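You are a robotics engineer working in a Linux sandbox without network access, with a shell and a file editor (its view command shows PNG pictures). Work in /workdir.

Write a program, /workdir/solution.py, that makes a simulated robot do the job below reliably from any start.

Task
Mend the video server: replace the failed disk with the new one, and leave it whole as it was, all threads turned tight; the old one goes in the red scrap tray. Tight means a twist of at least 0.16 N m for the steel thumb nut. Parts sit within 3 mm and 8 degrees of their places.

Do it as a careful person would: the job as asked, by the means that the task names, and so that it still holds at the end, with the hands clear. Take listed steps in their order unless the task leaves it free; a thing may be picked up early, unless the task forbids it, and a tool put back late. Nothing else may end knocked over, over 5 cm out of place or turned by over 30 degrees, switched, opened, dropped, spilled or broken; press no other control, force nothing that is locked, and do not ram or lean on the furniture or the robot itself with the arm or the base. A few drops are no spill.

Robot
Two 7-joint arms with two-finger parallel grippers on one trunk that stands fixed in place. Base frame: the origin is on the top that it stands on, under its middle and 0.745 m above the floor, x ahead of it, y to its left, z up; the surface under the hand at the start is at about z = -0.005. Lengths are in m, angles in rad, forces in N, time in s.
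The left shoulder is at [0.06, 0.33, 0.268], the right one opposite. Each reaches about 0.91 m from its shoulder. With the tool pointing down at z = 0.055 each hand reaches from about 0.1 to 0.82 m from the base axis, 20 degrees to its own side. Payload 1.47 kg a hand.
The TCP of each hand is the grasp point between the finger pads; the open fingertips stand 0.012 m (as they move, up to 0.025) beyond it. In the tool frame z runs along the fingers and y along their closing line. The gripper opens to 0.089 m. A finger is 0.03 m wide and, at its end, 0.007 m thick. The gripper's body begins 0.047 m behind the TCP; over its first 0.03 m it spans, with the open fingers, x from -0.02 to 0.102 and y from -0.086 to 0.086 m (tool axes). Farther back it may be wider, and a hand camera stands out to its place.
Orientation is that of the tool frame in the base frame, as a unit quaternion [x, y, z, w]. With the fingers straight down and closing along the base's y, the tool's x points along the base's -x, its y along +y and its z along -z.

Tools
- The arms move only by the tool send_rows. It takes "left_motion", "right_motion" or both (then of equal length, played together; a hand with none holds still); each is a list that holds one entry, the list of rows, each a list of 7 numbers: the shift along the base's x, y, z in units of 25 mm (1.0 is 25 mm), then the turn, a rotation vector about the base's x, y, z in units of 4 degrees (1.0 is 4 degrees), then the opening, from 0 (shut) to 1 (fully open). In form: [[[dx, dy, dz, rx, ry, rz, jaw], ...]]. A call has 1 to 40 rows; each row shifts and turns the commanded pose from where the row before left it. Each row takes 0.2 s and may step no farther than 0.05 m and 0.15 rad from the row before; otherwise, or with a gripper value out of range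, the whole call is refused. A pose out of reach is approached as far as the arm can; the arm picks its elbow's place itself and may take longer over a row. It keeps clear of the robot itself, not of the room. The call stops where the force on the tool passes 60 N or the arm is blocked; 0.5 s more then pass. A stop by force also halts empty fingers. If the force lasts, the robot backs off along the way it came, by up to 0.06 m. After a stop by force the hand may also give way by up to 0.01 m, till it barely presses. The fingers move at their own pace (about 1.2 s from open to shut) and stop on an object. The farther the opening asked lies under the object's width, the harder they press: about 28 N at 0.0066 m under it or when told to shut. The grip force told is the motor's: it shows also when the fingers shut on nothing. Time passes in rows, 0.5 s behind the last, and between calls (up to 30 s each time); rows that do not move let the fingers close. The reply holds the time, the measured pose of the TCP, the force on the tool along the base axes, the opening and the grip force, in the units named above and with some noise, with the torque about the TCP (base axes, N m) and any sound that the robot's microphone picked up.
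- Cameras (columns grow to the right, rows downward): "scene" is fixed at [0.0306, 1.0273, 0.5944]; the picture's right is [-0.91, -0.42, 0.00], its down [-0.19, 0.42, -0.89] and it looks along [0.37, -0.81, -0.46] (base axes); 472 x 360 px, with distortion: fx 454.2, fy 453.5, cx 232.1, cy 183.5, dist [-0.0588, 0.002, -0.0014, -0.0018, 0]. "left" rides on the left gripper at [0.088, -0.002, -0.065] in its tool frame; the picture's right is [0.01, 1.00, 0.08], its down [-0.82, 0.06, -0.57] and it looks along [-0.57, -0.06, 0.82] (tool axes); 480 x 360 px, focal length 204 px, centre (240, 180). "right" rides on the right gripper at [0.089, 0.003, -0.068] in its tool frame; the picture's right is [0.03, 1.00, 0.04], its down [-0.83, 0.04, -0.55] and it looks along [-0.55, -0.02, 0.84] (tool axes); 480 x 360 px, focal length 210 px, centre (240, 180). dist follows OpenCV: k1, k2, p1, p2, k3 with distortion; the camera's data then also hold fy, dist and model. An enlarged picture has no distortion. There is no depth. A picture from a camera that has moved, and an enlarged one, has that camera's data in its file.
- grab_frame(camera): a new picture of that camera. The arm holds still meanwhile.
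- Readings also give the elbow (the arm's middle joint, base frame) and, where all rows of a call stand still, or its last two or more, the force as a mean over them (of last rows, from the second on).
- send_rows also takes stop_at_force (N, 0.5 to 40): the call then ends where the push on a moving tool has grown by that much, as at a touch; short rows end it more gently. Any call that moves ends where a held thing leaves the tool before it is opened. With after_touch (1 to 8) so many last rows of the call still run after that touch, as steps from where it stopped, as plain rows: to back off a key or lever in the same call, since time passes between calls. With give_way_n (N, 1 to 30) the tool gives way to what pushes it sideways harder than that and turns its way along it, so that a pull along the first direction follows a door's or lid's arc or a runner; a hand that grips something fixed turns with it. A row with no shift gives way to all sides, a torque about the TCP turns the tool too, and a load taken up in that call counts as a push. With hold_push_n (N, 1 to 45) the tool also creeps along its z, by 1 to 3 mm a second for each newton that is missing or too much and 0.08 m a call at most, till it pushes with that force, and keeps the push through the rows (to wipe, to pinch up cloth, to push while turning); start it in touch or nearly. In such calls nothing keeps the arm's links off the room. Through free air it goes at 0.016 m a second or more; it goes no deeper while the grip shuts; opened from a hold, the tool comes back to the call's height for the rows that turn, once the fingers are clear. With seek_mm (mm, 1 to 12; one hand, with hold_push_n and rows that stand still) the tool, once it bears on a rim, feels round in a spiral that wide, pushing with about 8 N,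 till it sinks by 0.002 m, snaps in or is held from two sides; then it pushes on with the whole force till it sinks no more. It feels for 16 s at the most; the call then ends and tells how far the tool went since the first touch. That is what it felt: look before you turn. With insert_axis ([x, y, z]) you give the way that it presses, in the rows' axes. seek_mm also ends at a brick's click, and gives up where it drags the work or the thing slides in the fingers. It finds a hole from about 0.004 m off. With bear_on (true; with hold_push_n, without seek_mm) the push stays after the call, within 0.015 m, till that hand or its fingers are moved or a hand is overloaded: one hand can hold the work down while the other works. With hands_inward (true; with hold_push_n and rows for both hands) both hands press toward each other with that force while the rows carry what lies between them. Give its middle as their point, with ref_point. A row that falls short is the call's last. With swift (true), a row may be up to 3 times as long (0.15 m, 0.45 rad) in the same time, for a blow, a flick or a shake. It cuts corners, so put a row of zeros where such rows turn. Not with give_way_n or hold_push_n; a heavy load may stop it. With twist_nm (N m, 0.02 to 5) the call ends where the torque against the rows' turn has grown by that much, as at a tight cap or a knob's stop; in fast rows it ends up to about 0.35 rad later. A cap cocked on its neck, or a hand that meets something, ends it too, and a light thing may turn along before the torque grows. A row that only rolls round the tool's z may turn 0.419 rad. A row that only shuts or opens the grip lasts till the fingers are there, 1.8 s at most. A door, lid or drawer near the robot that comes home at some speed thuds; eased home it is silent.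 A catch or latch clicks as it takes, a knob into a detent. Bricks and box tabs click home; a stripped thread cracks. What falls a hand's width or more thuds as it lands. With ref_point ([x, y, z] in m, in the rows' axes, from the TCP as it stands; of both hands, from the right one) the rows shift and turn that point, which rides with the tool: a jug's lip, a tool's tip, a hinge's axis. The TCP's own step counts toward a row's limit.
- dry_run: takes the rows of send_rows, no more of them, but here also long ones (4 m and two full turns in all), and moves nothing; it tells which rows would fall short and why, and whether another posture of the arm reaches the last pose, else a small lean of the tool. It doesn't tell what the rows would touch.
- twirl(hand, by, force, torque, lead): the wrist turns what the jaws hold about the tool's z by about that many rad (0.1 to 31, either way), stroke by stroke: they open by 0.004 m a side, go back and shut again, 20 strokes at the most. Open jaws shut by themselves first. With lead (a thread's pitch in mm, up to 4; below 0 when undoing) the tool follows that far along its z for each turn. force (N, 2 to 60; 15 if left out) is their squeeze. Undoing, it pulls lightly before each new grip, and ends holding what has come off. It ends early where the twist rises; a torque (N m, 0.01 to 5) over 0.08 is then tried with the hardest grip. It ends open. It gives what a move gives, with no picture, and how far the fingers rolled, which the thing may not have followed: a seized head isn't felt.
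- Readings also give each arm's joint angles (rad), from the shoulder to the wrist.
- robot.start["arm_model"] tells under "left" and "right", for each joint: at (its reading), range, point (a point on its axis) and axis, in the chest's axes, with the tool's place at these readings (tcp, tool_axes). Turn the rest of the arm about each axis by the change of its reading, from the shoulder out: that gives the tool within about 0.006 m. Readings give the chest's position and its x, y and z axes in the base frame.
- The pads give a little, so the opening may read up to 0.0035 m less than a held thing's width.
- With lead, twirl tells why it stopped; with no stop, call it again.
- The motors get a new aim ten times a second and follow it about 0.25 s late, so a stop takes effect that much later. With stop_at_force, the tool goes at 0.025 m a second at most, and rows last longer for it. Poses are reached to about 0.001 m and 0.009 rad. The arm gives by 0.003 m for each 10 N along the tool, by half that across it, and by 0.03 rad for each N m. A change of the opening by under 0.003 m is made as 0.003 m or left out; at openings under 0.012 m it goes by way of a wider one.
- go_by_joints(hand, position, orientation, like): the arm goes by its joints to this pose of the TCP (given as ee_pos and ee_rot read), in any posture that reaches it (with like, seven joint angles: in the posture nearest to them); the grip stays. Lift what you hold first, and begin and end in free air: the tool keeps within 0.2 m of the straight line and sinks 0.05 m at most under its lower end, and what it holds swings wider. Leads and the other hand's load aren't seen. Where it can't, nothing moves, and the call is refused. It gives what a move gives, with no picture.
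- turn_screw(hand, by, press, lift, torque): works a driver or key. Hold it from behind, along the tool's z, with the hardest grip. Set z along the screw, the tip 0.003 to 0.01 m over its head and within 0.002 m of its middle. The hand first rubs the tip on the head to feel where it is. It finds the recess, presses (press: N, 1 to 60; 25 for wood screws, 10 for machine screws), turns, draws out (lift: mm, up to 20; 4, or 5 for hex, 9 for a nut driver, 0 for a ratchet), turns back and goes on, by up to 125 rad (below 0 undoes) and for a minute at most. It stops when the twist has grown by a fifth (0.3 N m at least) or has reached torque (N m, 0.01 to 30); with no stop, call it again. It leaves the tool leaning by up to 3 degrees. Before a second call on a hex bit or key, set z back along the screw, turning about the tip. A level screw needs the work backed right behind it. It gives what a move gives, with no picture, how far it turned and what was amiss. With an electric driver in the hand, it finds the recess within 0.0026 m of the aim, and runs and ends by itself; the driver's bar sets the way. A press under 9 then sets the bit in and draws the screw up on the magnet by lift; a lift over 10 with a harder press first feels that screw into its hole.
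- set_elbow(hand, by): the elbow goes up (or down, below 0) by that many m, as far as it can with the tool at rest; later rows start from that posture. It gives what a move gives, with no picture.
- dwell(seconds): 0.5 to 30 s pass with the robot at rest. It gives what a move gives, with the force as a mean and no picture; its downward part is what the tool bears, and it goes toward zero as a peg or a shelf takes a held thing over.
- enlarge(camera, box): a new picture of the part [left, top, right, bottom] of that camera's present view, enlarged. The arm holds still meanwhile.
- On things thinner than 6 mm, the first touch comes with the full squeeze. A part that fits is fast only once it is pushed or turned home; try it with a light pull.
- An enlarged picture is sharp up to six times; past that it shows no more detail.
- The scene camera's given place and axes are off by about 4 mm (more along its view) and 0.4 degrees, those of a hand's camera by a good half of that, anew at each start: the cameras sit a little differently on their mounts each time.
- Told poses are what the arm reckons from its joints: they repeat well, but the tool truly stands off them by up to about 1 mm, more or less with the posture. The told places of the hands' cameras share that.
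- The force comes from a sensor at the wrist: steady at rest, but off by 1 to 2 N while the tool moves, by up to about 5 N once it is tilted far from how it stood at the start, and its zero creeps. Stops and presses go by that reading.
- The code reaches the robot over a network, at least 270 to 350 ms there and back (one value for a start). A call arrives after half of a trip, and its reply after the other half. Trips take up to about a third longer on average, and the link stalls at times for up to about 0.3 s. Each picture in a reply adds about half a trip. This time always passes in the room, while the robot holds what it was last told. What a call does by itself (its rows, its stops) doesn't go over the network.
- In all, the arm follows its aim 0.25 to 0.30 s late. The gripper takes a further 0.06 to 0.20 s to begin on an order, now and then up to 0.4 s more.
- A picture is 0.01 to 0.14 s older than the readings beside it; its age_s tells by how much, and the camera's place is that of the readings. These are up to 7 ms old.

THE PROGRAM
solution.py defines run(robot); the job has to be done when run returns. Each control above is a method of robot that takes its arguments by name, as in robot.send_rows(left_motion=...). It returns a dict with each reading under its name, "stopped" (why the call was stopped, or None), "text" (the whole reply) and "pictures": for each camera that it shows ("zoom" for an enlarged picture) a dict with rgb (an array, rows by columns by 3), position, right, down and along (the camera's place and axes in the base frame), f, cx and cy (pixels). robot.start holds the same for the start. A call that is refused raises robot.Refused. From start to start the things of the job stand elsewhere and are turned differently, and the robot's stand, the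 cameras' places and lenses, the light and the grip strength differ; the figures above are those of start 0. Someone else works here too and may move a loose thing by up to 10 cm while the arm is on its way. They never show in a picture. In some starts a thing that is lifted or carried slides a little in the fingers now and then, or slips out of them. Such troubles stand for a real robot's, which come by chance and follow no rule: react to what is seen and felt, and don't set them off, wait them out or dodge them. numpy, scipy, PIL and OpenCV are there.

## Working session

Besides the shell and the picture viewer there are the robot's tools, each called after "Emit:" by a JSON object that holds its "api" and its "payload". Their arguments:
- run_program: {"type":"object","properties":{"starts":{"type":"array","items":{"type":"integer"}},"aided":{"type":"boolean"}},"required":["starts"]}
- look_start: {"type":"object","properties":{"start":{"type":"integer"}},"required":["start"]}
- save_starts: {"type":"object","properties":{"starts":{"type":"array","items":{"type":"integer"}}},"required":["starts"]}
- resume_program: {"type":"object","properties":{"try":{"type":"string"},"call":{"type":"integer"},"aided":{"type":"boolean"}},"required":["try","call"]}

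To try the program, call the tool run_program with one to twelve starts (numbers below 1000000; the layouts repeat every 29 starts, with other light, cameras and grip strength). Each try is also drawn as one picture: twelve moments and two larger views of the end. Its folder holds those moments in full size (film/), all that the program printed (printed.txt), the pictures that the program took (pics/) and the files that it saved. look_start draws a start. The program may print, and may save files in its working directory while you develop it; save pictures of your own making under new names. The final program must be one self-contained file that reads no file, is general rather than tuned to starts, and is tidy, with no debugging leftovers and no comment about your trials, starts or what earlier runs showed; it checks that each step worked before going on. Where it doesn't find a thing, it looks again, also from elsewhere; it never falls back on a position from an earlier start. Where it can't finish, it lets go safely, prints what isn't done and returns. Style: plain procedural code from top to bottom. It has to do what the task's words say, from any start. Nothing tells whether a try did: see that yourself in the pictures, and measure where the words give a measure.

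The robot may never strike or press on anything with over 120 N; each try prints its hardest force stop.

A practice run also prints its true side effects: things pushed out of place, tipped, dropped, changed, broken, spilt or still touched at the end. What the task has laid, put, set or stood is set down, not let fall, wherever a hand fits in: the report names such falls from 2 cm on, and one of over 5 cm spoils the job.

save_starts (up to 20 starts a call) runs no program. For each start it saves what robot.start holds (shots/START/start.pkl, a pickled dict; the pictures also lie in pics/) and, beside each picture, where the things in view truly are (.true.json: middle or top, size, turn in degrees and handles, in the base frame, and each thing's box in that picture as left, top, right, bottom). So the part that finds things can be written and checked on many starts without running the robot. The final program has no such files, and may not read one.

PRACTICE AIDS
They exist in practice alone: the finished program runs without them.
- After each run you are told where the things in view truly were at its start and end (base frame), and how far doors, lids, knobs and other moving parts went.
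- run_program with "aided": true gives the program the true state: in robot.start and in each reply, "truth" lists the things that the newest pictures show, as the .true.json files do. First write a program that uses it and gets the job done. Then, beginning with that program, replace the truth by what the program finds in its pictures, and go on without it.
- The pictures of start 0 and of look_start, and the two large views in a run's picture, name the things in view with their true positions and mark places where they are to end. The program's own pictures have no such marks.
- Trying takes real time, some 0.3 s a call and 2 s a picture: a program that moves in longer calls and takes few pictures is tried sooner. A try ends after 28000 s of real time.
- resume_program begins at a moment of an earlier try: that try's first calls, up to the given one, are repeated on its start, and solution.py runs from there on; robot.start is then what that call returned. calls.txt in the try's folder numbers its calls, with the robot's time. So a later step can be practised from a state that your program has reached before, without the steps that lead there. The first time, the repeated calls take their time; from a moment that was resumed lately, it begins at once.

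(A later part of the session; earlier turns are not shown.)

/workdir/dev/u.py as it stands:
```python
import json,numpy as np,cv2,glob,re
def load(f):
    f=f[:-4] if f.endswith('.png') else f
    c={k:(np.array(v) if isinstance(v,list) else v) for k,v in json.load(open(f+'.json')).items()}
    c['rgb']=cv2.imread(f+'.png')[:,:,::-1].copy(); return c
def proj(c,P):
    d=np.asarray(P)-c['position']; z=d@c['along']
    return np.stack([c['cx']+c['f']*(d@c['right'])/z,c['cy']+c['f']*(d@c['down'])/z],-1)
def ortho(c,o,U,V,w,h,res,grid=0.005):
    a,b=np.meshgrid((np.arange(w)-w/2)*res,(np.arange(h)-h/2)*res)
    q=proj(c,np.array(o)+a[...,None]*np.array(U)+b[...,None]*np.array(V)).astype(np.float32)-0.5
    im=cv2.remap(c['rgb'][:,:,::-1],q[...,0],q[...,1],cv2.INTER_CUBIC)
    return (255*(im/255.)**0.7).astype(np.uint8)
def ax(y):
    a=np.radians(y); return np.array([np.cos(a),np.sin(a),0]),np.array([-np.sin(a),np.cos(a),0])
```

View /workdir/dev/s.png

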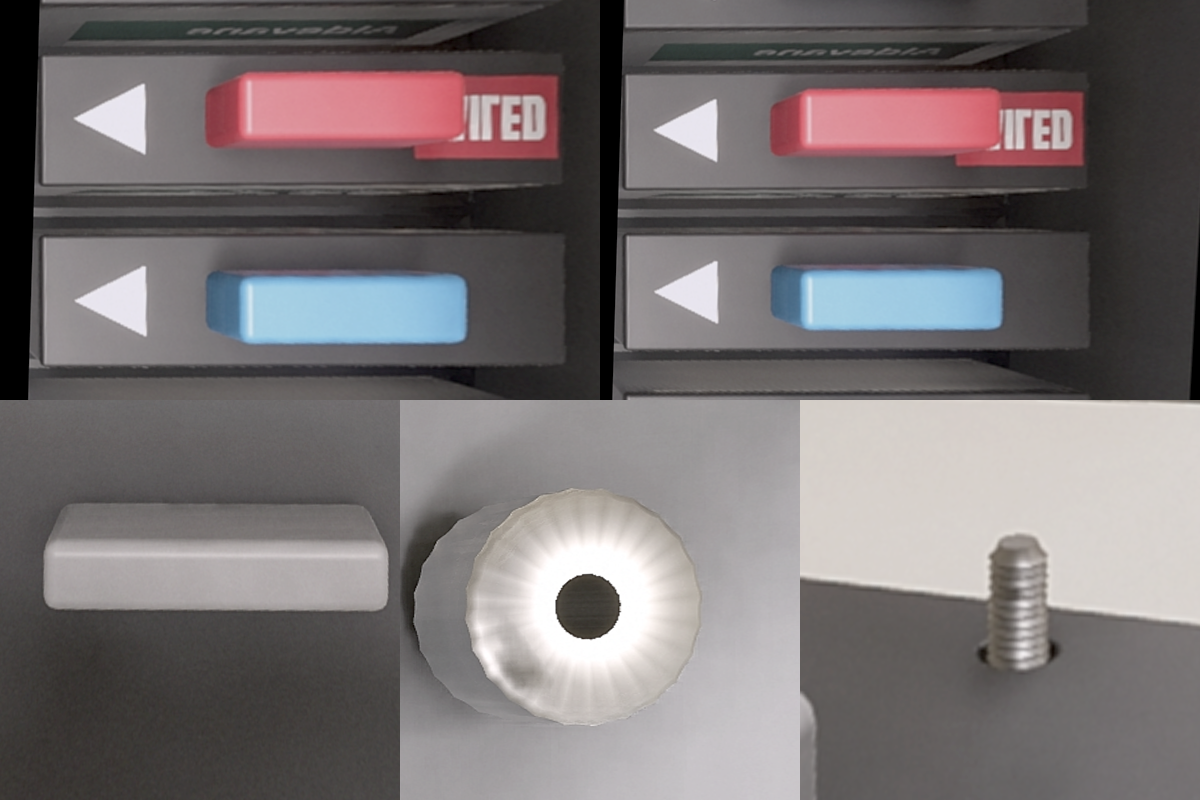

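```bash
cd /workdir && mkdir -p src && cat > src/a_head.py <<'E'
"""Replace the failed disk of the video server.

The left hand works the two thumb nuts and the lid, the right hand swaps the disks.
Parts are found by fitting their edges to the hand cameras' pictures.
Lengths are in m, angles in degrees, forces in N. A pose is (position, rotation matrix).
"""
import cv2
import numpy as np
from scipy.spatial.transform import Rotation

LEFT, RIGHT = "left", "right"
UP = np.array([0.0, 0.0, 1.0])

# Robot
SHOULDER = {LEFT: np.array([0.06, 0.33, 0.268]), RIGHT: np.array([0.06, -0.33, 0.268])}
TOOL_DOWN = np.diag([-1.0, 1.0, -1.0])
JAW_OPEN = 0.089
TIP = 0.0245            # fingertips beyond the TCP, jaws less than half open
TABLE = -0.005          # nominal; the true level is measured

# Server: x runs from its front to its back, y along its studs
LID_SIZE = (0.135, 0.212, 0.003)
HANDLE_SIZE = (0.014, 0.069, 0.021)
LID_LEVEL = 0.188       # top of the closed lid over the board
BOARD_THICK = 0.010
STUD_Y = 0.094
STUD_HIGH = 0.011       # over the closed lid
BAY_Y = (0.054, 0.018, -0.018, -0.054)
DISK_SUNK = 0.029       # top face of a seated disk under the top of the closed lid

# Disk: its arrow points along -x
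DISK_SIZE = (0.104, 0.026, 0.147)
TAB_SIZE = (0.039, 0.012, 0.022)
ARROW = [(-0.0458, 0.0, 0.0), (-0.0312, -0.0073, 0.0), (-0.0312, 0.0073, 0.0)]

# Thumb nut: a knurled wheel on a narrower collar
NUT_RADIUS, NUT_HIGH, WHEEL_HIGH = 0.0118, 0.016, 0.011
BORE_RADIUS, COLLAR_RADIUS = 0.0033, 0.007
PITCH = 0.001
THREAD = 0.006          # travel from the start of the thread to the seat
E
cat > src/c_vision.py <<'E'


# ---------------------------------------------------------------- edge models
# A model gives, for an eye in the part's own frame, rows of (point, direction) on its visible edges.

def line_edges(start, end, count):
    start, end = np.array(start, float), np.array(end, float)
    points = start + np.linspace(0.08, 0.92, count)[:, None] * (end - start)
    return np.hstack([points, np.tile(unit(end - start), (count, 1))])


def ring_edges(centre, radius, count, middle=0.0, span=2 * np.pi):
    angle = middle + ((np.arange(count) + 0.5) / count - 0.5) * span
    cos, sin, nil = np.cos(angle), np.sin(angle), np.zeros(count)
    return np.hstack([centre + radius * np.c_[cos, sin, nil], np.c_[-sin, cos, nil]])


def box_edges(size, top, eye, gap):
    half = np.array(size) / 2
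    centre = np.array([0.0, 0.0, top - half[2]])
    parts = []
    for i, j, k in ((0, 1, 2), (1, 2, 0), (2, 0, 1)):
        for side_j in (-1, 1):
            for side_k in (-1, 1):
                seen = side_j * (eye - centre)[j] > half[j] or side_k * (eye - centre)[k] > half[k]
                if seen and size[i] > gap:
                    middle, reach = centre.copy(), np.zeros(3)
                    middle[[j, k]] += side_j * half[j], side_k * half[k]
                    reach[i] = half[i]
                    parts.append(line_edges(middle - reach, middle + reach, int(size[i] / gap) + 1))
    return np.vstack(parts)


def flank_edges(radius, low, high, eye, count):
    side = radius * unit(np.cross(UP, eye))
    return np.vstack([line_edges(s + low * UP, s + high * UP, count) for s in (side, -side)])


def nut_top_edges(eye):
    return np.vstack([ring_edges(0.0, NUT_RADIUS, 28), ring_edges(0.0, BORE_RADIUS, 20)])


def stud_edges(eye):
    toward = np.arctan2(eye[1], eye[0])
    return np.vstack([ring_edges(0.0, 0.0019, 10),
                      flank_edges(0.003, -0.010, -0.002, eye, 8),
                      ring_edges(-0.0015 * UP, 0.003, 8, toward + np.pi, np.pi)])


def lid_edges(eye):
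    parts = [box_edges(LID_SIZE[:2] + (0.0,), 0.0, eye, 0.012), box_edges(HANDLE_SIZE, HANDLE_SIZE[2], eye, 0.008)]
    return np.vstack(parts + [ring_edges(np.array([0.0, y, 0.0]), 0.0041, 12) for y in (STUD_Y, -STUD_Y)])


def closed_server_edges(eye):
    parts = [box_edges(LID_SIZE[:2] + (0.0,), 0.0, eye, 0.012), box_edges(HANDLE_SIZE, HANDLE_SIZE[2], eye, 0.012)]
    return np.vstack(parts + [ring_edges(np.array([0.0, y, NUT_HIGH]), NUT_RADIUS, 10) for y in (STUD_Y, -STUD_Y)])


def arrow_edges(eye):
    return np.vstack([line_edges(ARROW[i - 1], ARROW[i], 8) for i in range(3)])


def disk_top_edges(eye):
    return np.vstack([box_edges(DISK_SIZE[:2] + (0.0,), 0.0, eye, 0.008),
                      box_edges(TAB_SIZE, TAB_SIZE[2], eye, 0.008), arrow_edges(eye)])


# ---------------------------------------------------------------- pictures

def camera_axes(cam):
    return np.array([cam["right"], cam["down"], cam["along"]])


def project(cam, points):
    local = (points - cam["position"]) @ camera_axes(cam).T
    return local[..., :2] / np.maximum(local[..., 2:], 1e-3) * cam["f"] + (cam["cx"], cam["cy"])


def on_level(cam, pixels, z):
    """Where the rays through these pixels meet the level z."""
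    flat = (np.asarray(pixels, float) - (cam["cx"], cam["cy"])) / cam["f"]
    rays = flat @ camera_axes(cam)[:2] + cam["along"]
    return cam["position"] + rays * (z - cam["position"][2]) / np.minimum(rays[..., 2:], -1e-3)


def edge_field(cam, blur):
    """Per pixel: the doubled direction of the colour gradient as (cos, sin), and its strength."""
    fields = cam.setdefault("fields", {})
    if blur not in fields:
        smooth = cv2.GaussianBlur(16 * np.sqrt(cam["rgb"].astype(np.float32) + 8), (0, 0), blur)
        gx = cv2.Sobel(smooth, cv2.CV_32F, 1, 0, scale=blur / 8)
        gy = cv2.Sobel(smooth, cv2.CV_32F, 0, 1, scale=blur / 8)
        xx, yy, xy = (gx * gx).mean(2), (gy * gy).mean(2), (gx * gy).mean(2)
        power = xx + yy + 1e-6
        fields[blur] = np.dstack([(xx - yy) / power, 2 * xy / power, np.sqrt(power)])
    return fields[blur]


def edge_response(field, u, v, du, dv):
    """How well the picture's edges at (u, v) run along (du, dv), from -1 to 1, and how strong they are."""
    got = cv2.remap(field, (u - 0.5).astype(np.float32), (v - 0.5).astype(np.float32), cv2.INTER_LINEAR)
    agree = ((dv * dv - du * du) * got[..., 0] - 2 * du * dv * got[..., 1]) / (du * du + dv * dv + 1e-9)
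    return agree, got[..., 2]


def edge_scores(cam, model, spots, turn, blur):
    """The support, from -1 to 1, for the model standing at each of the spots."""
    edges = model((cam["position"] - spots.mean(0)) @ turn)
    axes = camera_axes(cam)
    points = (axes @ turn @ edges[:, :3].T).astype(np.float32)
    along = (axes @ turn @ edges[:, 3:].T).astype(np.float32)
    origins = ((spots - cam["position"]) @ axes.T).astype(np.float32)
    scores = []
    for part in np.array_split(origins, len(origins) // 1000 + 1):
        depth = np.maximum(part[:, 2:] + points[2], 1e-3)
        x, y = (part[:, :1] + points[0]) / depth, (part[:, 1:2] + points[1]) / depth
        agree, strength = edge_response(edge_field(cam, blur), x * cam["f"] + cam["cx"], y * cam["f"] + cam["cy"],
                                        along[0] - x * along[2], along[1] - y * along[2])
        scores.append((agree * strength / (strength + 2.0)).mean(1))
    return np.concatenate(scores)


def refine(cams, model, pose, freedoms, span):
    """Pull the model onto the edges within about span pixels. Freedoms are rows of (shift, spin).

    Gives the pose and its support."""
    position, turn = pose
    freedoms = np.array(freedoms, float)
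    taps = np.linspace(-2.5, 2.5, 31)
    window = np.exp(-taps ** 2 / 2)
    for width in np.geomspace(max(span, 1.2), 1.2, 10):
        rows, gaps = [0.5 * np.eye(len(freedoms))], [np.zeros(len(freedoms))]
        for cam in cams:
            edges = model((cam["position"] - position) @ turn)
            arms = edges[:, :3] @ turn.T
            at = project(cam, position + arms)
            run_uv = unit(project(cam, position + arms + 1e-4 * edges[:, 3:] @ turn.T) - at)
            normal = np.c_[-run_uv[:, 1], run_uv[:, 0]]
            agree, strength = edge_response(edge_field(cam, 1.0), at[:, :1] + normal[:, :1] * taps * width,
                                            at[:, 1:] + normal[:, 1:] * taps * width, run_uv[:, :1], run_uv[:, 1:])
            mass = window * (strength * np.clip(agree, 0, 1) ** 2) ** 2
            level = np.sqrt(mass.sum(1) / window.sum())
            weight = level / (level + 2.0)
            slopes = [((project(cam, position + arms + 1e-5 * (f[:3] + np.cross(f[3:], arms))) - at) * normal).sum(1)
                      for f in freedoms]
            rows.append(1e5 * np.array(slopes).T * weight[:, None])
            gaps.append(weight * width * (mass @ taps) / (mass.sum(1) + 1e-6))
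        step = np.linalg.lstsq(np.vstack(rows), np.concatenate(gaps), rcond=None)[0] @ freedoms
        position, turn = position + step[:3], Rotation.from_rotvec(step[3:]).as_matrix() @ turn
    return (position, turn), np.mean([edge_scores(cam, model, position[None], turn, 1.0)[0] for cam in cams])


def match(cam, model, centre, reach, step, turns, freedoms, keep=4):
    """Search a level square about centre. Gives the refined best places as (pose, support), best first."""
    grid = np.arange(-round(reach / step), round(reach / step) + 1) * step
    spots = centre + np.array([(x, y, 0.0) for x in grid for y in grid])
    pixels = cam["f"] * step / np.linalg.norm(centre - cam["position"])
    blur = float(np.clip(round(0.6 * pixels), 1, 5))
    scores = np.array([edge_scores(cam, model, spots, turn, blur) for turn in turns])
    found = []
    for _ in range(keep):
        which, where = np.unravel_index(np.argmax(scores), scores.shape)
        found.append(refine([cam], model, (spots[where], turns[which]), freedoms, 1.5 * blur))
        scores[max(which - 3, 0):which + 4, np.linalg.norm(spots - spots[where], axis=1) < 3.5 * step] = -1
    return sorted(found, key=lambda item: -item[1])
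E
cat > src/b_geom.py <<'E'

# Freedoms of a fit, as rows of (shift, spin)
SLIDE, SHIFT, FREE = np.eye(6)[:2], np.eye(6)[:3], np.eye(6)
SLIDE_SPIN, SHIFT_SPIN = np.eye(6)[[0, 1, 5]], np.eye(6)[[0, 1, 2, 5]]


# ---------------------------------------------------------------- geometry

def unit(vectors):
    return vectors / (np.linalg.norm(vectors, axis=-1, keepdims=True) + 1e-12)


def wrap(angle, period=360.0):
    return (angle + period / 2) % period - period / 2


def turned(yaw, pitch=0.0, roll=0.0):
    return Rotation.from_euler("ZYX", [yaw, pitch, roll], degrees=True).as_matrix()


def angles_of(turn):
    return Rotation.from_matrix(turn).as_euler("ZYX", degrees=True)


def heading(vector):
    return np.degrees(np.arctan2(vector[1], vector[0]))


def at_level(point, z):
    return np.array([point[0], point[1], z])


def apart(a, b):
    """Distance seen from above."""
    return np.hypot(a[0] - b[0], a[1] - b[1])


def point_of(pose, x=0.0, y=0.0, z=0.0):
    return pose[0] + pose[1] @ (x, y, z)
E
cat >> dev/u.py <<'E'
def draw(G,cam,items,size=None,label=''):
    im=cam['rgb'][:,:,::-1].copy(); im=cv2.resize(im,None,fx=2,fy=2)
    for model,pose in items:
        e=model((cam['position']-pose[0])@pose[1])
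        for q in G['project'](cam,pose[0]+e[:,:3]@pose[1].T)*2: cv2.circle(im,(int(q[0]),int(q[1])),2,(0,255,0),-1)
    im=im[::-1,::-1].copy(); cv2.putText(im,label,(5,30),0,1,(0,255,255),2)
    return cv2.resize(im,size or (480,360),interpolation=cv2.INTER_AREA)
def sheet(ims,cols,out='dev/s.png'):
    ims=list(ims)
    while len(ims)%cols: ims.append(np.zeros_like(ims[0]))
    cv2.imwrite(out,np.vstack([np.hstack(ims[i:i+cols]) for i in range(0,len(ims),cols)]))
def src():
    G={}; exec(''.join(open(f).read() for f in sorted(glob.glob('src/*.py'))),G); return G
np.set_printoptions(precision=2,suppress=True,linewidth=200)
E
cat > dev/t1.py <<'E'
import sys,time; sys.path.insert(0,'dev')
from u import *
G=src(); globals().update({k:v for k,v in G.items() if not k.startswith('__')})
ims=[]
for s,C,yaw in((1,[0.377,0.136,0.1935],-8),(2,[0.325,0.114,0.194],4),(3,[0.335,0.076,0.195],7)):
    fs=sorted(glob.glob(f'runs/012_start{s}/pics/*.png'))[3:]; C=np.array(C); T=(C,turned(yaw))
    def rep(n,c,m,f,ref):
        p,q=f[0]; print(s,n,(p[0]-ref)*1000,angles_of(p[1]),[round(float(x[1]),2) for x in f],round(time.time()-t,1)); 
        if s==int(sys.argv[1]): ims.append(draw(G,c,[(m,p)],label=n))
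    c=load(fs[0]); t=time.time()
    rep('server',c,closed_server_edges,match(c,closed_server_edges,np.array([0.35,0.08,0.193]),0.18,0.004,[turned(y) for y in np.arange(-30,31,2.5)],SHIFT_SPIN),C)
    for i,y in((2,STUD_Y),(6,-STUD_Y)):
        c=load(fs[i]); t=time.time(); n=point_of(T,0,y,NUT_HIGH)
        rep('nut',c,nut_top_edges,match(c,nut_top_edges,n,0.008,0.0005,[np.eye(3)],SHIFT),n)
        c=load(fs[i-1]); f=match(c,nut_top_edges,n,0.02,0.0008,[np.eye(3)],SHIFT); print('   unzoomed',(f[0][0][0]-n)*1000,[round(float(x[1]),2) for x in f])
    c=load(fs[4]); n=point_of(T,0,STUD_Y,STUD_HIGH); t=time.time()
    rep('stud',c,stud_edges,match(c,stud_edges,n,0.008,0.0004,[np.eye(3)],SLIDE),n)
    c=load(fs[10]); t=time.time()
    rep('lid',c,lid_edges,match(c,lid_edges,C,0.01,0.001,[turned(yaw+y) for y in(-2,0,2)],SHIFT_SPIN),C)
    c=load(fs[11]); t=time.time(); n=point_of(T,0,0.018,-DISK_SUNK)
    rep('disk',c,disk_top_edges,match(c,disk_top_edges,n,0.01,0.001,[turned(yaw+y) for y in(-2,0,2)],SHIFT_SPIN),n)
sheet(ims,3)
E
python3 dev/t1.py 2
```

```text
1 server [-0.47  0.66 -1.67] [-7.5  0.   0. ] [0.69, 0.32, 0.32, 0.25] 0.6
1 nut [-0.51  0.23 -0.1 ] [0. 0. 0.] [0.63, 0.63, 0.63, 0.63] 0.0
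   unzoomed [-0.5   0.25  0.09] [0.8, 0.8, 0.23, 0.22]
1 nut [-1.78  0.81  0.42] [0. 0. 0.] [0.69, 0.69, 0.69, 0.69] 0.0
   unzoomed [-1.87  0.75  0.32] [0.81, 0.81, 0.38, 0.36]
1 stud [1.58 1.85 0.  ] [0. 0. 0.] [0.73, 0.42, 0.38, 0.3] 0.1
1 lid [-1.61  0.49 -2.03] [-7.72  0.    0.  ] [0.56, 0.55, 0.3, 0.28] 0.1
1 disk [ 0.81 -1.65 -0.66] [-8.4  0.   0. ] [0.74, 0.74, 0.74, 0.43] 0.1
2 server [-1.15  1.55 -2.16] [3.54 0.   0.  ] [0.67, 0.4, 0.35, 0.33] 0.6
2 nut [-2.65  0.64  0.39] [0. 0. 0.] [0.65, 0.65, 0.65, 0.16] 0.1
   unzoomed [-2.79  0.51  0.39] [0.81, 0.81, 0.26, 0.25]
2 nut [-3.6   1.59  0.2 ] [0. 0. 0.] [0.68, 0.68, 0.68, 0.68] 0.0
   unzoomed [-4.23  1.55  1.08] [0.8, 0.34, 0.27, 0.26]
2 stud [0.91 4.16 0.  ] [0. 0. 0.] [0.49, 0.46, 0.34, 0.25] 0.0
2 lid [-2.6  -0.03 -2.11] [3.78 0.   0.  ] [0.58, 0.58, 0.29, 0.28] 0.1
2 disk [ 1.15 -1.68  1.53] [3.67 0.   0.  ] [0.75, 0.75, 0.75, 0.75] 0.1
3 server [-5.16 -1.82  2.13] [7.65 0.   0.  ] [0.67, 0.41, 0.38, 0.31] 0.6
3 nut [-6.41 -4.16  4.65] [0. 0. 0.] [0.69, 0.69, 0.69, 0.69] 0.0
   unzoomed [-6.71 -4.33  4.99] [0.8, 0.33, 0.27, 0.25]
3 nut [-5.8  -1.86  4.75] [0. 0. 0.] [0.66, 0.66, 0.66, 0.66] 0.0
   unzoomed [-6.39 -1.69  5.37] [0.83, 0.28, 0.24, 0.21]
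3 stud [-2.02  5.19  0.  ] [0. 0. 0.] [0.53, 0.48, 0.42, 0.37] 0.0
3 lid [ 1.1  -4.6   2.35] [7.27 0.   0.  ] [0.53, 0.53, 0.41, 0.31] 0.1
3 disk [ 1.23 -0.19 -0.22] [7.35 0.   0.  ] [0.72, 0.72, 0.72, 0.27] 0.1
```

View /workdir/dev/s.png

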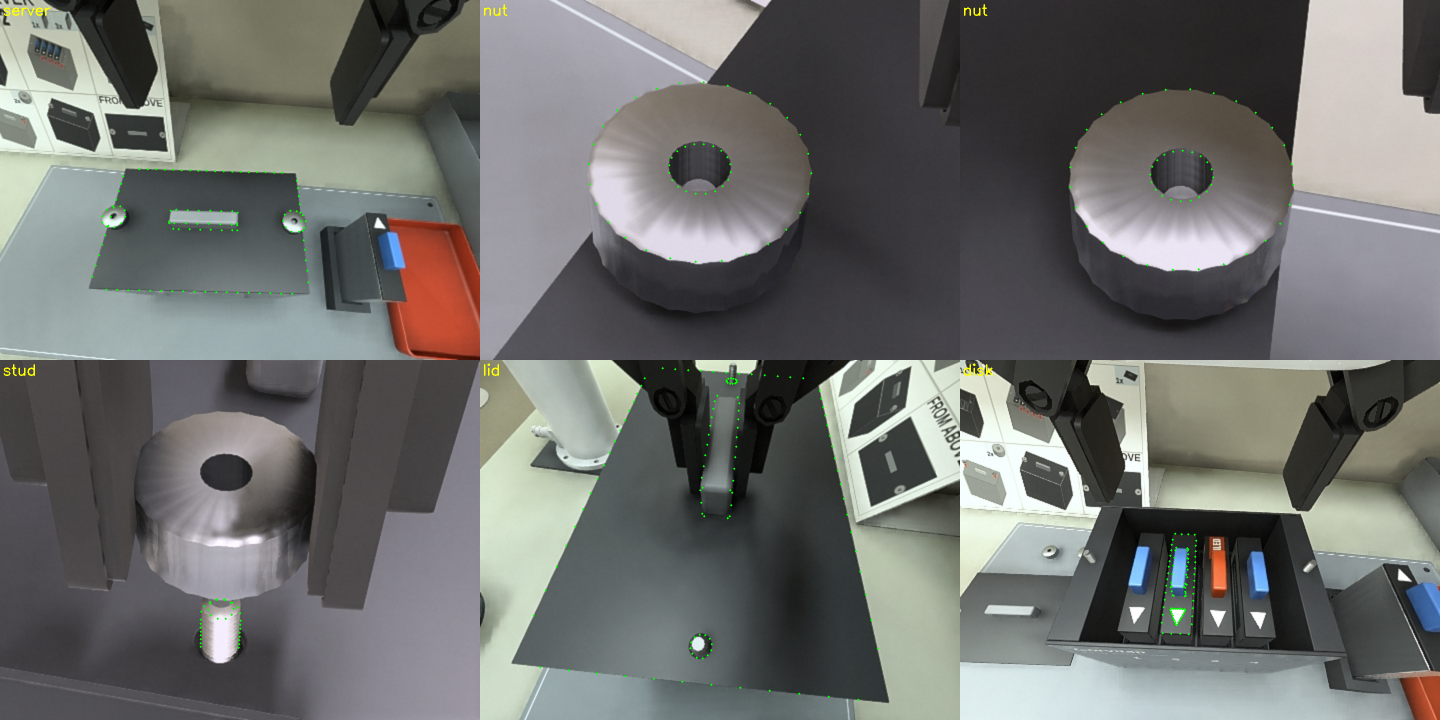

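```bash
cd /workdir && ls . src dev runs | head -100 && cat src/a_head.py src/b_geom.py src/c_vision.py
```

```text
.:
dev
pics
runs
shots
solution.py
src
start0

dev:
aided1.py
base.py
f.sh
m.py
ov.py
ov_left0.png
ov_left1.png
ov_left2.png
ov_right0.png
ov_right1.png
ov_right2.png
ov_scene0.png
ov_scene1.png
ov_scene2.png
s.png
sheet.py
shelf.py
t1.py
u.py

runs:
002_start1
004_start0
005_start0
006_start0
007_start0
008_start0
009_start0
010_start0
011_start0
012_start1
012_start2
012_start3

src:
a_head.py
b_geom.py
c_vision.py
"""Replace the failed disk of the video server.

The left hand works the two thumb nuts and the lid, the right hand swaps the disks.
Parts are found by fitting their edges to the hand cameras' pictures.
Lengths are in m, angles in degrees, forces in N. A pose is (position, rotation matrix).
"""
import cv2
import numpy as np
from scipy.spatial.transform import Rotation

LEFT, RIGHT = "left", "right"
UP = np.array([0.0, 0.0, 1.0])

# Robot
SHOULDER = {LEFT: np.array([0.06, 0.33, 0.268]), RIGHT: np.array([0.06, -0.33, 0.268])}
TOOL_DOWN = np.diag([-1.0, 1.0, -1.0])
JAW_OPEN = 0.089
TIP = 0.0245            # fingertips beyond the TCP, jaws less than half open
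TABLE = -0.005          # nominal; the true level is measured

# Server: x runs from its front to its back, y along its studs
LID_SIZE = (0.135, 0.212, 0.003)
HANDLE_SIZE = (0.014, 0.069, 0.021)
LID_LEVEL = 0.188       # top of the closed lid over the board
BOARD_THICK = 0.010
STUD_Y = 0.094
STUD_HIGH = 0.011       # over the closed lid
BAY_Y = (0.054, 0.018, -0.018, -0.054)
DISK_SUNK = 0.029       # top face of a seated disk under the top of the closed lid

# Disk: its arrow points along -x
DISK_SIZE = (0.104, 0.026, 0.147)
TAB_SIZE = (0.039, 0.012, 0.022)
ARROW = [(-0.0458, 0.0, 0.0), (-0.0312, -0.0073, 0.0), (-0.0312, 0.0073, 0.0)]

# Thumb nut: a knurled wheel on a narrower collar
NUT_RADIUS, NUT_HIGH, WHEEL_HIGH = 0.0118, 0.016, 0.011
BORE_RADIUS, COLLAR_RADIUS = 0.0033, 0.007
PITCH = 0.001
THREAD = 0.006          # travel from the start of the thread to the seat

# Freedoms of a fit, as rows of (shift, spin)
SLIDE, SHIFT, FREE = np.eye(6)[:2], np.eye(6)[:3], np.eye(6)
SLIDE_SPIN, SHIFT_SPIN = np.eye(6)[[0, 1, 5]], np.eye(6)[[0, 1, 2, 5]]


# ---------------------------------------------------------------- geometry

def unit(vectors):
    return vectors / (np.linalg.norm(vectors, axis=-1, keepdims=True) + 1e-12)


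def wrap(angle, period=360.0):
    return (angle + period / 2) % period - period / 2


def turned(yaw, pitch=0.0, roll=0.0):
    return Rotation.from_euler("ZYX", [yaw, pitch, roll], degrees=True).as_matrix()


def angles_of(turn):
    return Rotation.from_matrix(turn).as_euler("ZYX", degrees=True)


def heading(vector):
    return np.degrees(np.arctan2(vector[1], vector[0]))


def at_level(point, z):
    return np.array([point[0], point[1], z])


def apart(a, b):
    """Distance seen from above."""
    return np.hypot(a[0] - b[0], a[1] - b[1])


def point_of(pose, x=0.0, y=0.0, z=0.0):
    return pose[0] + pose[1] @ (x, y, z)


# ---------------------------------------------------------------- edge models
# A model gives, for an eye in the part's own frame, rows of (point, direction) on its visible edges.

def line_edges(start, end, count):
    start, end = np.array(start, float), np.array(end, float)
    points = start + np.linspace(0.08, 0.92, count)[:, None] * (end - start)
    return np.hstack([points, np.tile(unit(end - start), (count, 1))])


def ring_edges(centre, radius, count, middle=0.0, span=2 * np.pi):
    angle = middle + ((np.arange(count) + 0.5) / count - 0.5) * span
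    cos, sin, nil = np.cos(angle), np.sin(angle), np.zeros(count)
    return np.hstack([centre + radius * np.c_[cos, sin, nil], np.c_[-sin, cos, nil]])


def box_edges(size, top, eye, gap):
    half = np.array(size) / 2
    centre = np.array([0.0, 0.0, top - half[2]])
    parts = []
    for i, j, k in ((0, 1, 2), (1, 2, 0), (2, 0, 1)):
        for side_j in (-1, 1):
            for side_k in (-1, 1):
                seen = side_j * (eye - centre)[j] > half[j] or side_k * (eye - centre)[k] > half[k]
                if seen and size[i] > gap:
                    middle, reach = centre.copy(), np.zeros(3)
                    middle[[j, k]] += side_j * half[j], side_k * half[k]
                    reach[i] = half[i]
                    parts.append(line_edges(middle - reach, middle + reach, int(size[i] / gap) + 1))
    return np.vstack(parts)


def flank_edges(radius, low, high, eye, count):
    side = radius * unit(np.cross(UP, eye))
    return np.vstack([line_edges(s + low * UP, s + high * UP, count) for s in (side, -side)])


def nut_top_edges(eye):
    return np.vstack([ring_edges(0.0, NUT_RADIUS, 28), ring_edges(0.0, BORE_RADIUS, 20)])


def stud_edges(eye):
    toward = np.arctan2(eye[1], eye[0])
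    return np.vstack([ring_edges(0.0, 0.0019, 10),
                      flank_edges(0.003, -0.010, -0.002, eye, 8),
                      ring_edges(-0.0015 * UP, 0.003, 8, toward + np.pi, np.pi)])


def lid_edges(eye):
    parts = [box_edges(LID_SIZE[:2] + (0.0,), 0.0, eye, 0.012), box_edges(HANDLE_SIZE, HANDLE_SIZE[2], eye, 0.008)]
    return np.vstack(parts + [ring_edges(np.array([0.0, y, 0.0]), 0.0041, 12) for y in (STUD_Y, -STUD_Y)])


def closed_server_edges(eye):
    parts = [box_edges(LID_SIZE[:2] + (0.0,), 0.0, eye, 0.012), box_edges(HANDLE_SIZE, HANDLE_SIZE[2], eye, 0.012)]
    return np.vstack(parts + [ring_edges(np.array([0.0, y, NUT_HIGH]), NUT_RADIUS, 10) for y in (STUD_Y, -STUD_Y)])


def arrow_edges(eye):
    return np.vstack([line_edges(ARROW[i - 1], ARROW[i], 8) for i in range(3)])


def disk_top_edges(eye):
    return np.vstack([box_edges(DISK_SIZE[:2] + (0.0,), 0.0, eye, 0.008),
                      box_edges(TAB_SIZE, TAB_SIZE[2], eye, 0.008), arrow_edges(eye)])


# ---------------------------------------------------------------- pictures

def camera_axes(cam):
    return np.array([cam["right"], cam["down"], cam["along"]])


def project(cam, points):
    local = (points - cam["position"]) @ camera_axes(cam).T
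    return local[..., :2] / np.maximum(local[..., 2:], 1e-3) * cam["f"] + (cam["cx"], cam["cy"])


def on_level(cam, pixels, z):
    """Where the rays through these pixels meet the level z."""
    flat = (np.asarray(pixels, float) - (cam["cx"], cam["cy"])) / cam["f"]
    rays = flat @ camera_axes(cam)[:2] + cam["along"]
    return cam["position"] + rays * (z - cam["position"][2]) / np.minimum(rays[..., 2:], -1e-3)


def edge_field(cam, blur):
    """Per pixel: the doubled direction of the colour gradient as (cos, sin), and its strength."""
    fields = cam.setdefault("fields", {})
    if blur not in fields:
        smooth = cv2.GaussianBlur(16 * np.sqrt(cam["rgb"].astype(np.float32) + 8), (0, 0), blur)
        gx = cv2.Sobel(smooth, cv2.CV_32F, 1, 0, scale=blur / 8)
        gy = cv2.Sobel(smooth, cv2.CV_32F, 0, 1, scale=blur / 8)
        xx, yy, xy = (gx * gx).mean(2), (gy * gy).mean(2), (gx * gy).mean(2)
        power = xx + yy + 1e-6
        fields[blur] = np.dstack([(xx - yy) / power, 2 * xy / power, np.sqrt(power)])
    return fields[blur]


def edge_response(field, u, v, du, dv):
    """How well the picture's edges at (u, v) run along (du, dv), from -1 to 1, and how strong they are."""
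    got = cv2.remap(field, (u - 0.5).astype(np.float32), (v - 0.5).astype(np.float32), cv2.INTER_LINEAR)
    agree = ((dv * dv - du * du) * got[..., 0] - 2 * du * dv * got[..., 1]) / (du * du + dv * dv + 1e-9)
    return agree, got[..., 2]


def edge_scores(cam, model, spots, turn, blur):
    """The support, from -1 to 1, for the model standing at each of the spots."""
    edges = model((cam["position"] - spots.mean(0)) @ turn)
    axes = camera_axes(cam)
    points = (axes @ turn @ edges[:, :3].T).astype(np.float32)
    along = (axes @ turn @ edges[:, 3:].T).astype(np.float32)
    origins = ((spots - cam["position"]) @ axes.T).astype(np.float32)
    scores = []
    for part in np.array_split(origins, len(origins) // 1000 + 1):
        depth = np.maximum(part[:, 2:] + points[2], 1e-3)
        x, y = (part[:, :1] + points[0]) / depth, (part[:, 1:2] + points[1]) / depth
        agree, strength = edge_response(edge_field(cam, blur), x * cam["f"] + cam["cx"], y * cam["f"] + cam["cy"],
                                        along[0] - x * along[2], along[1] - y * along[2])
        scores.append((agree * strength / (strength + 2.0)).mean(1))
    return np.concatenate(scores)


def refine(cams, model, pose, freedoms, span):
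    """Pull the model onto the edges within about span pixels. Freedoms are rows of (shift, spin).

    Gives the pose and its support."""
    position, turn = pose
    freedoms = np.array(freedoms, float)
    taps = np.linspace(-2.5, 2.5, 31)
    window = np.exp(-taps ** 2 / 2)
    for width in np.geomspace(max(span, 1.2), 1.2, 10):
        rows, gaps = [0.5 * np.eye(len(freedoms))], [np.zeros(len(freedoms))]
        for cam in cams:
            edges = model((cam["position"] - position) @ turn)
            arms = edges[:, :3] @ turn.T
            at = project(cam, position + arms)
            run_uv = unit(project(cam, position + arms + 1e-4 * edges[:, 3:] @ turn.T) - at)
            normal = np.c_[-run_uv[:, 1], run_uv[:, 0]]
            agree, strength = edge_response(edge_field(cam, 1.0), at[:, :1] + normal[:, :1] * taps * width,
                                            at[:, 1:] + normal[:, 1:] * taps * width, run_uv[:, :1], run_uv[:, 1:])
            mass = window * (strength * np.clip(agree, 0, 1) ** 2) ** 2
            level = np.sqrt(mass.sum(1) / window.sum())
            weight = level / (level + 2.0)
            slopes = [((project(cam, position + arms + 1e-5 * (f[:3] + np.cross(f[3:], arms))) - at) * normal).sum(1)
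                      for f in freedoms]
            rows.append(1e5 * np.array(slopes).T * weight[:, None])
            gaps.append(weight * width * (mass @ taps) / (mass.sum(1) + 1e-6))
        step = np.linalg.lstsq(np.vstack(rows), np.concatenate(gaps), rcond=None)[0] @ freedoms
        position, turn = position + step[:3], Rotation.from_rotvec(step[3:]).as_matrix() @ turn
    return (position, turn), np.mean([edge_scores(cam, model, position[None], turn, 1.0)[0] for cam in cams])


def match(cam, model, centre, reach, step, turns, freedoms, keep=4):
    """Search a level square about centre. Gives the refined best places as (pose, support), best first."""
    grid = np.arange(-round(reach / step), round(reach / step) + 1) * step
    spots = centre + np.array([(x, y, 0.0) for x in grid for y in grid])
    pixels = cam["f"] * step / np.linalg.norm(centre - cam["position"])
    blur = float(np.clip(round(0.6 * pixels), 1, 5))
    scores = np.array([edge_scores(cam, model, spots, turn, blur) for turn in turns])
    found = []
    for _ in range(keep):
        which, where = np.unravel_index(np.argmax(scores), scores.shape)
        found.append(refine([cam], model, (spots[where], turns[which]), freedoms, 1.5 * blur))
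        scores[max(which - 3, 0):which + 4, np.linalg.norm(spots - spots[where], axis=1) < 3.5 * step] = -1
    return sorted(found, key=lambda item: -item[1])
```

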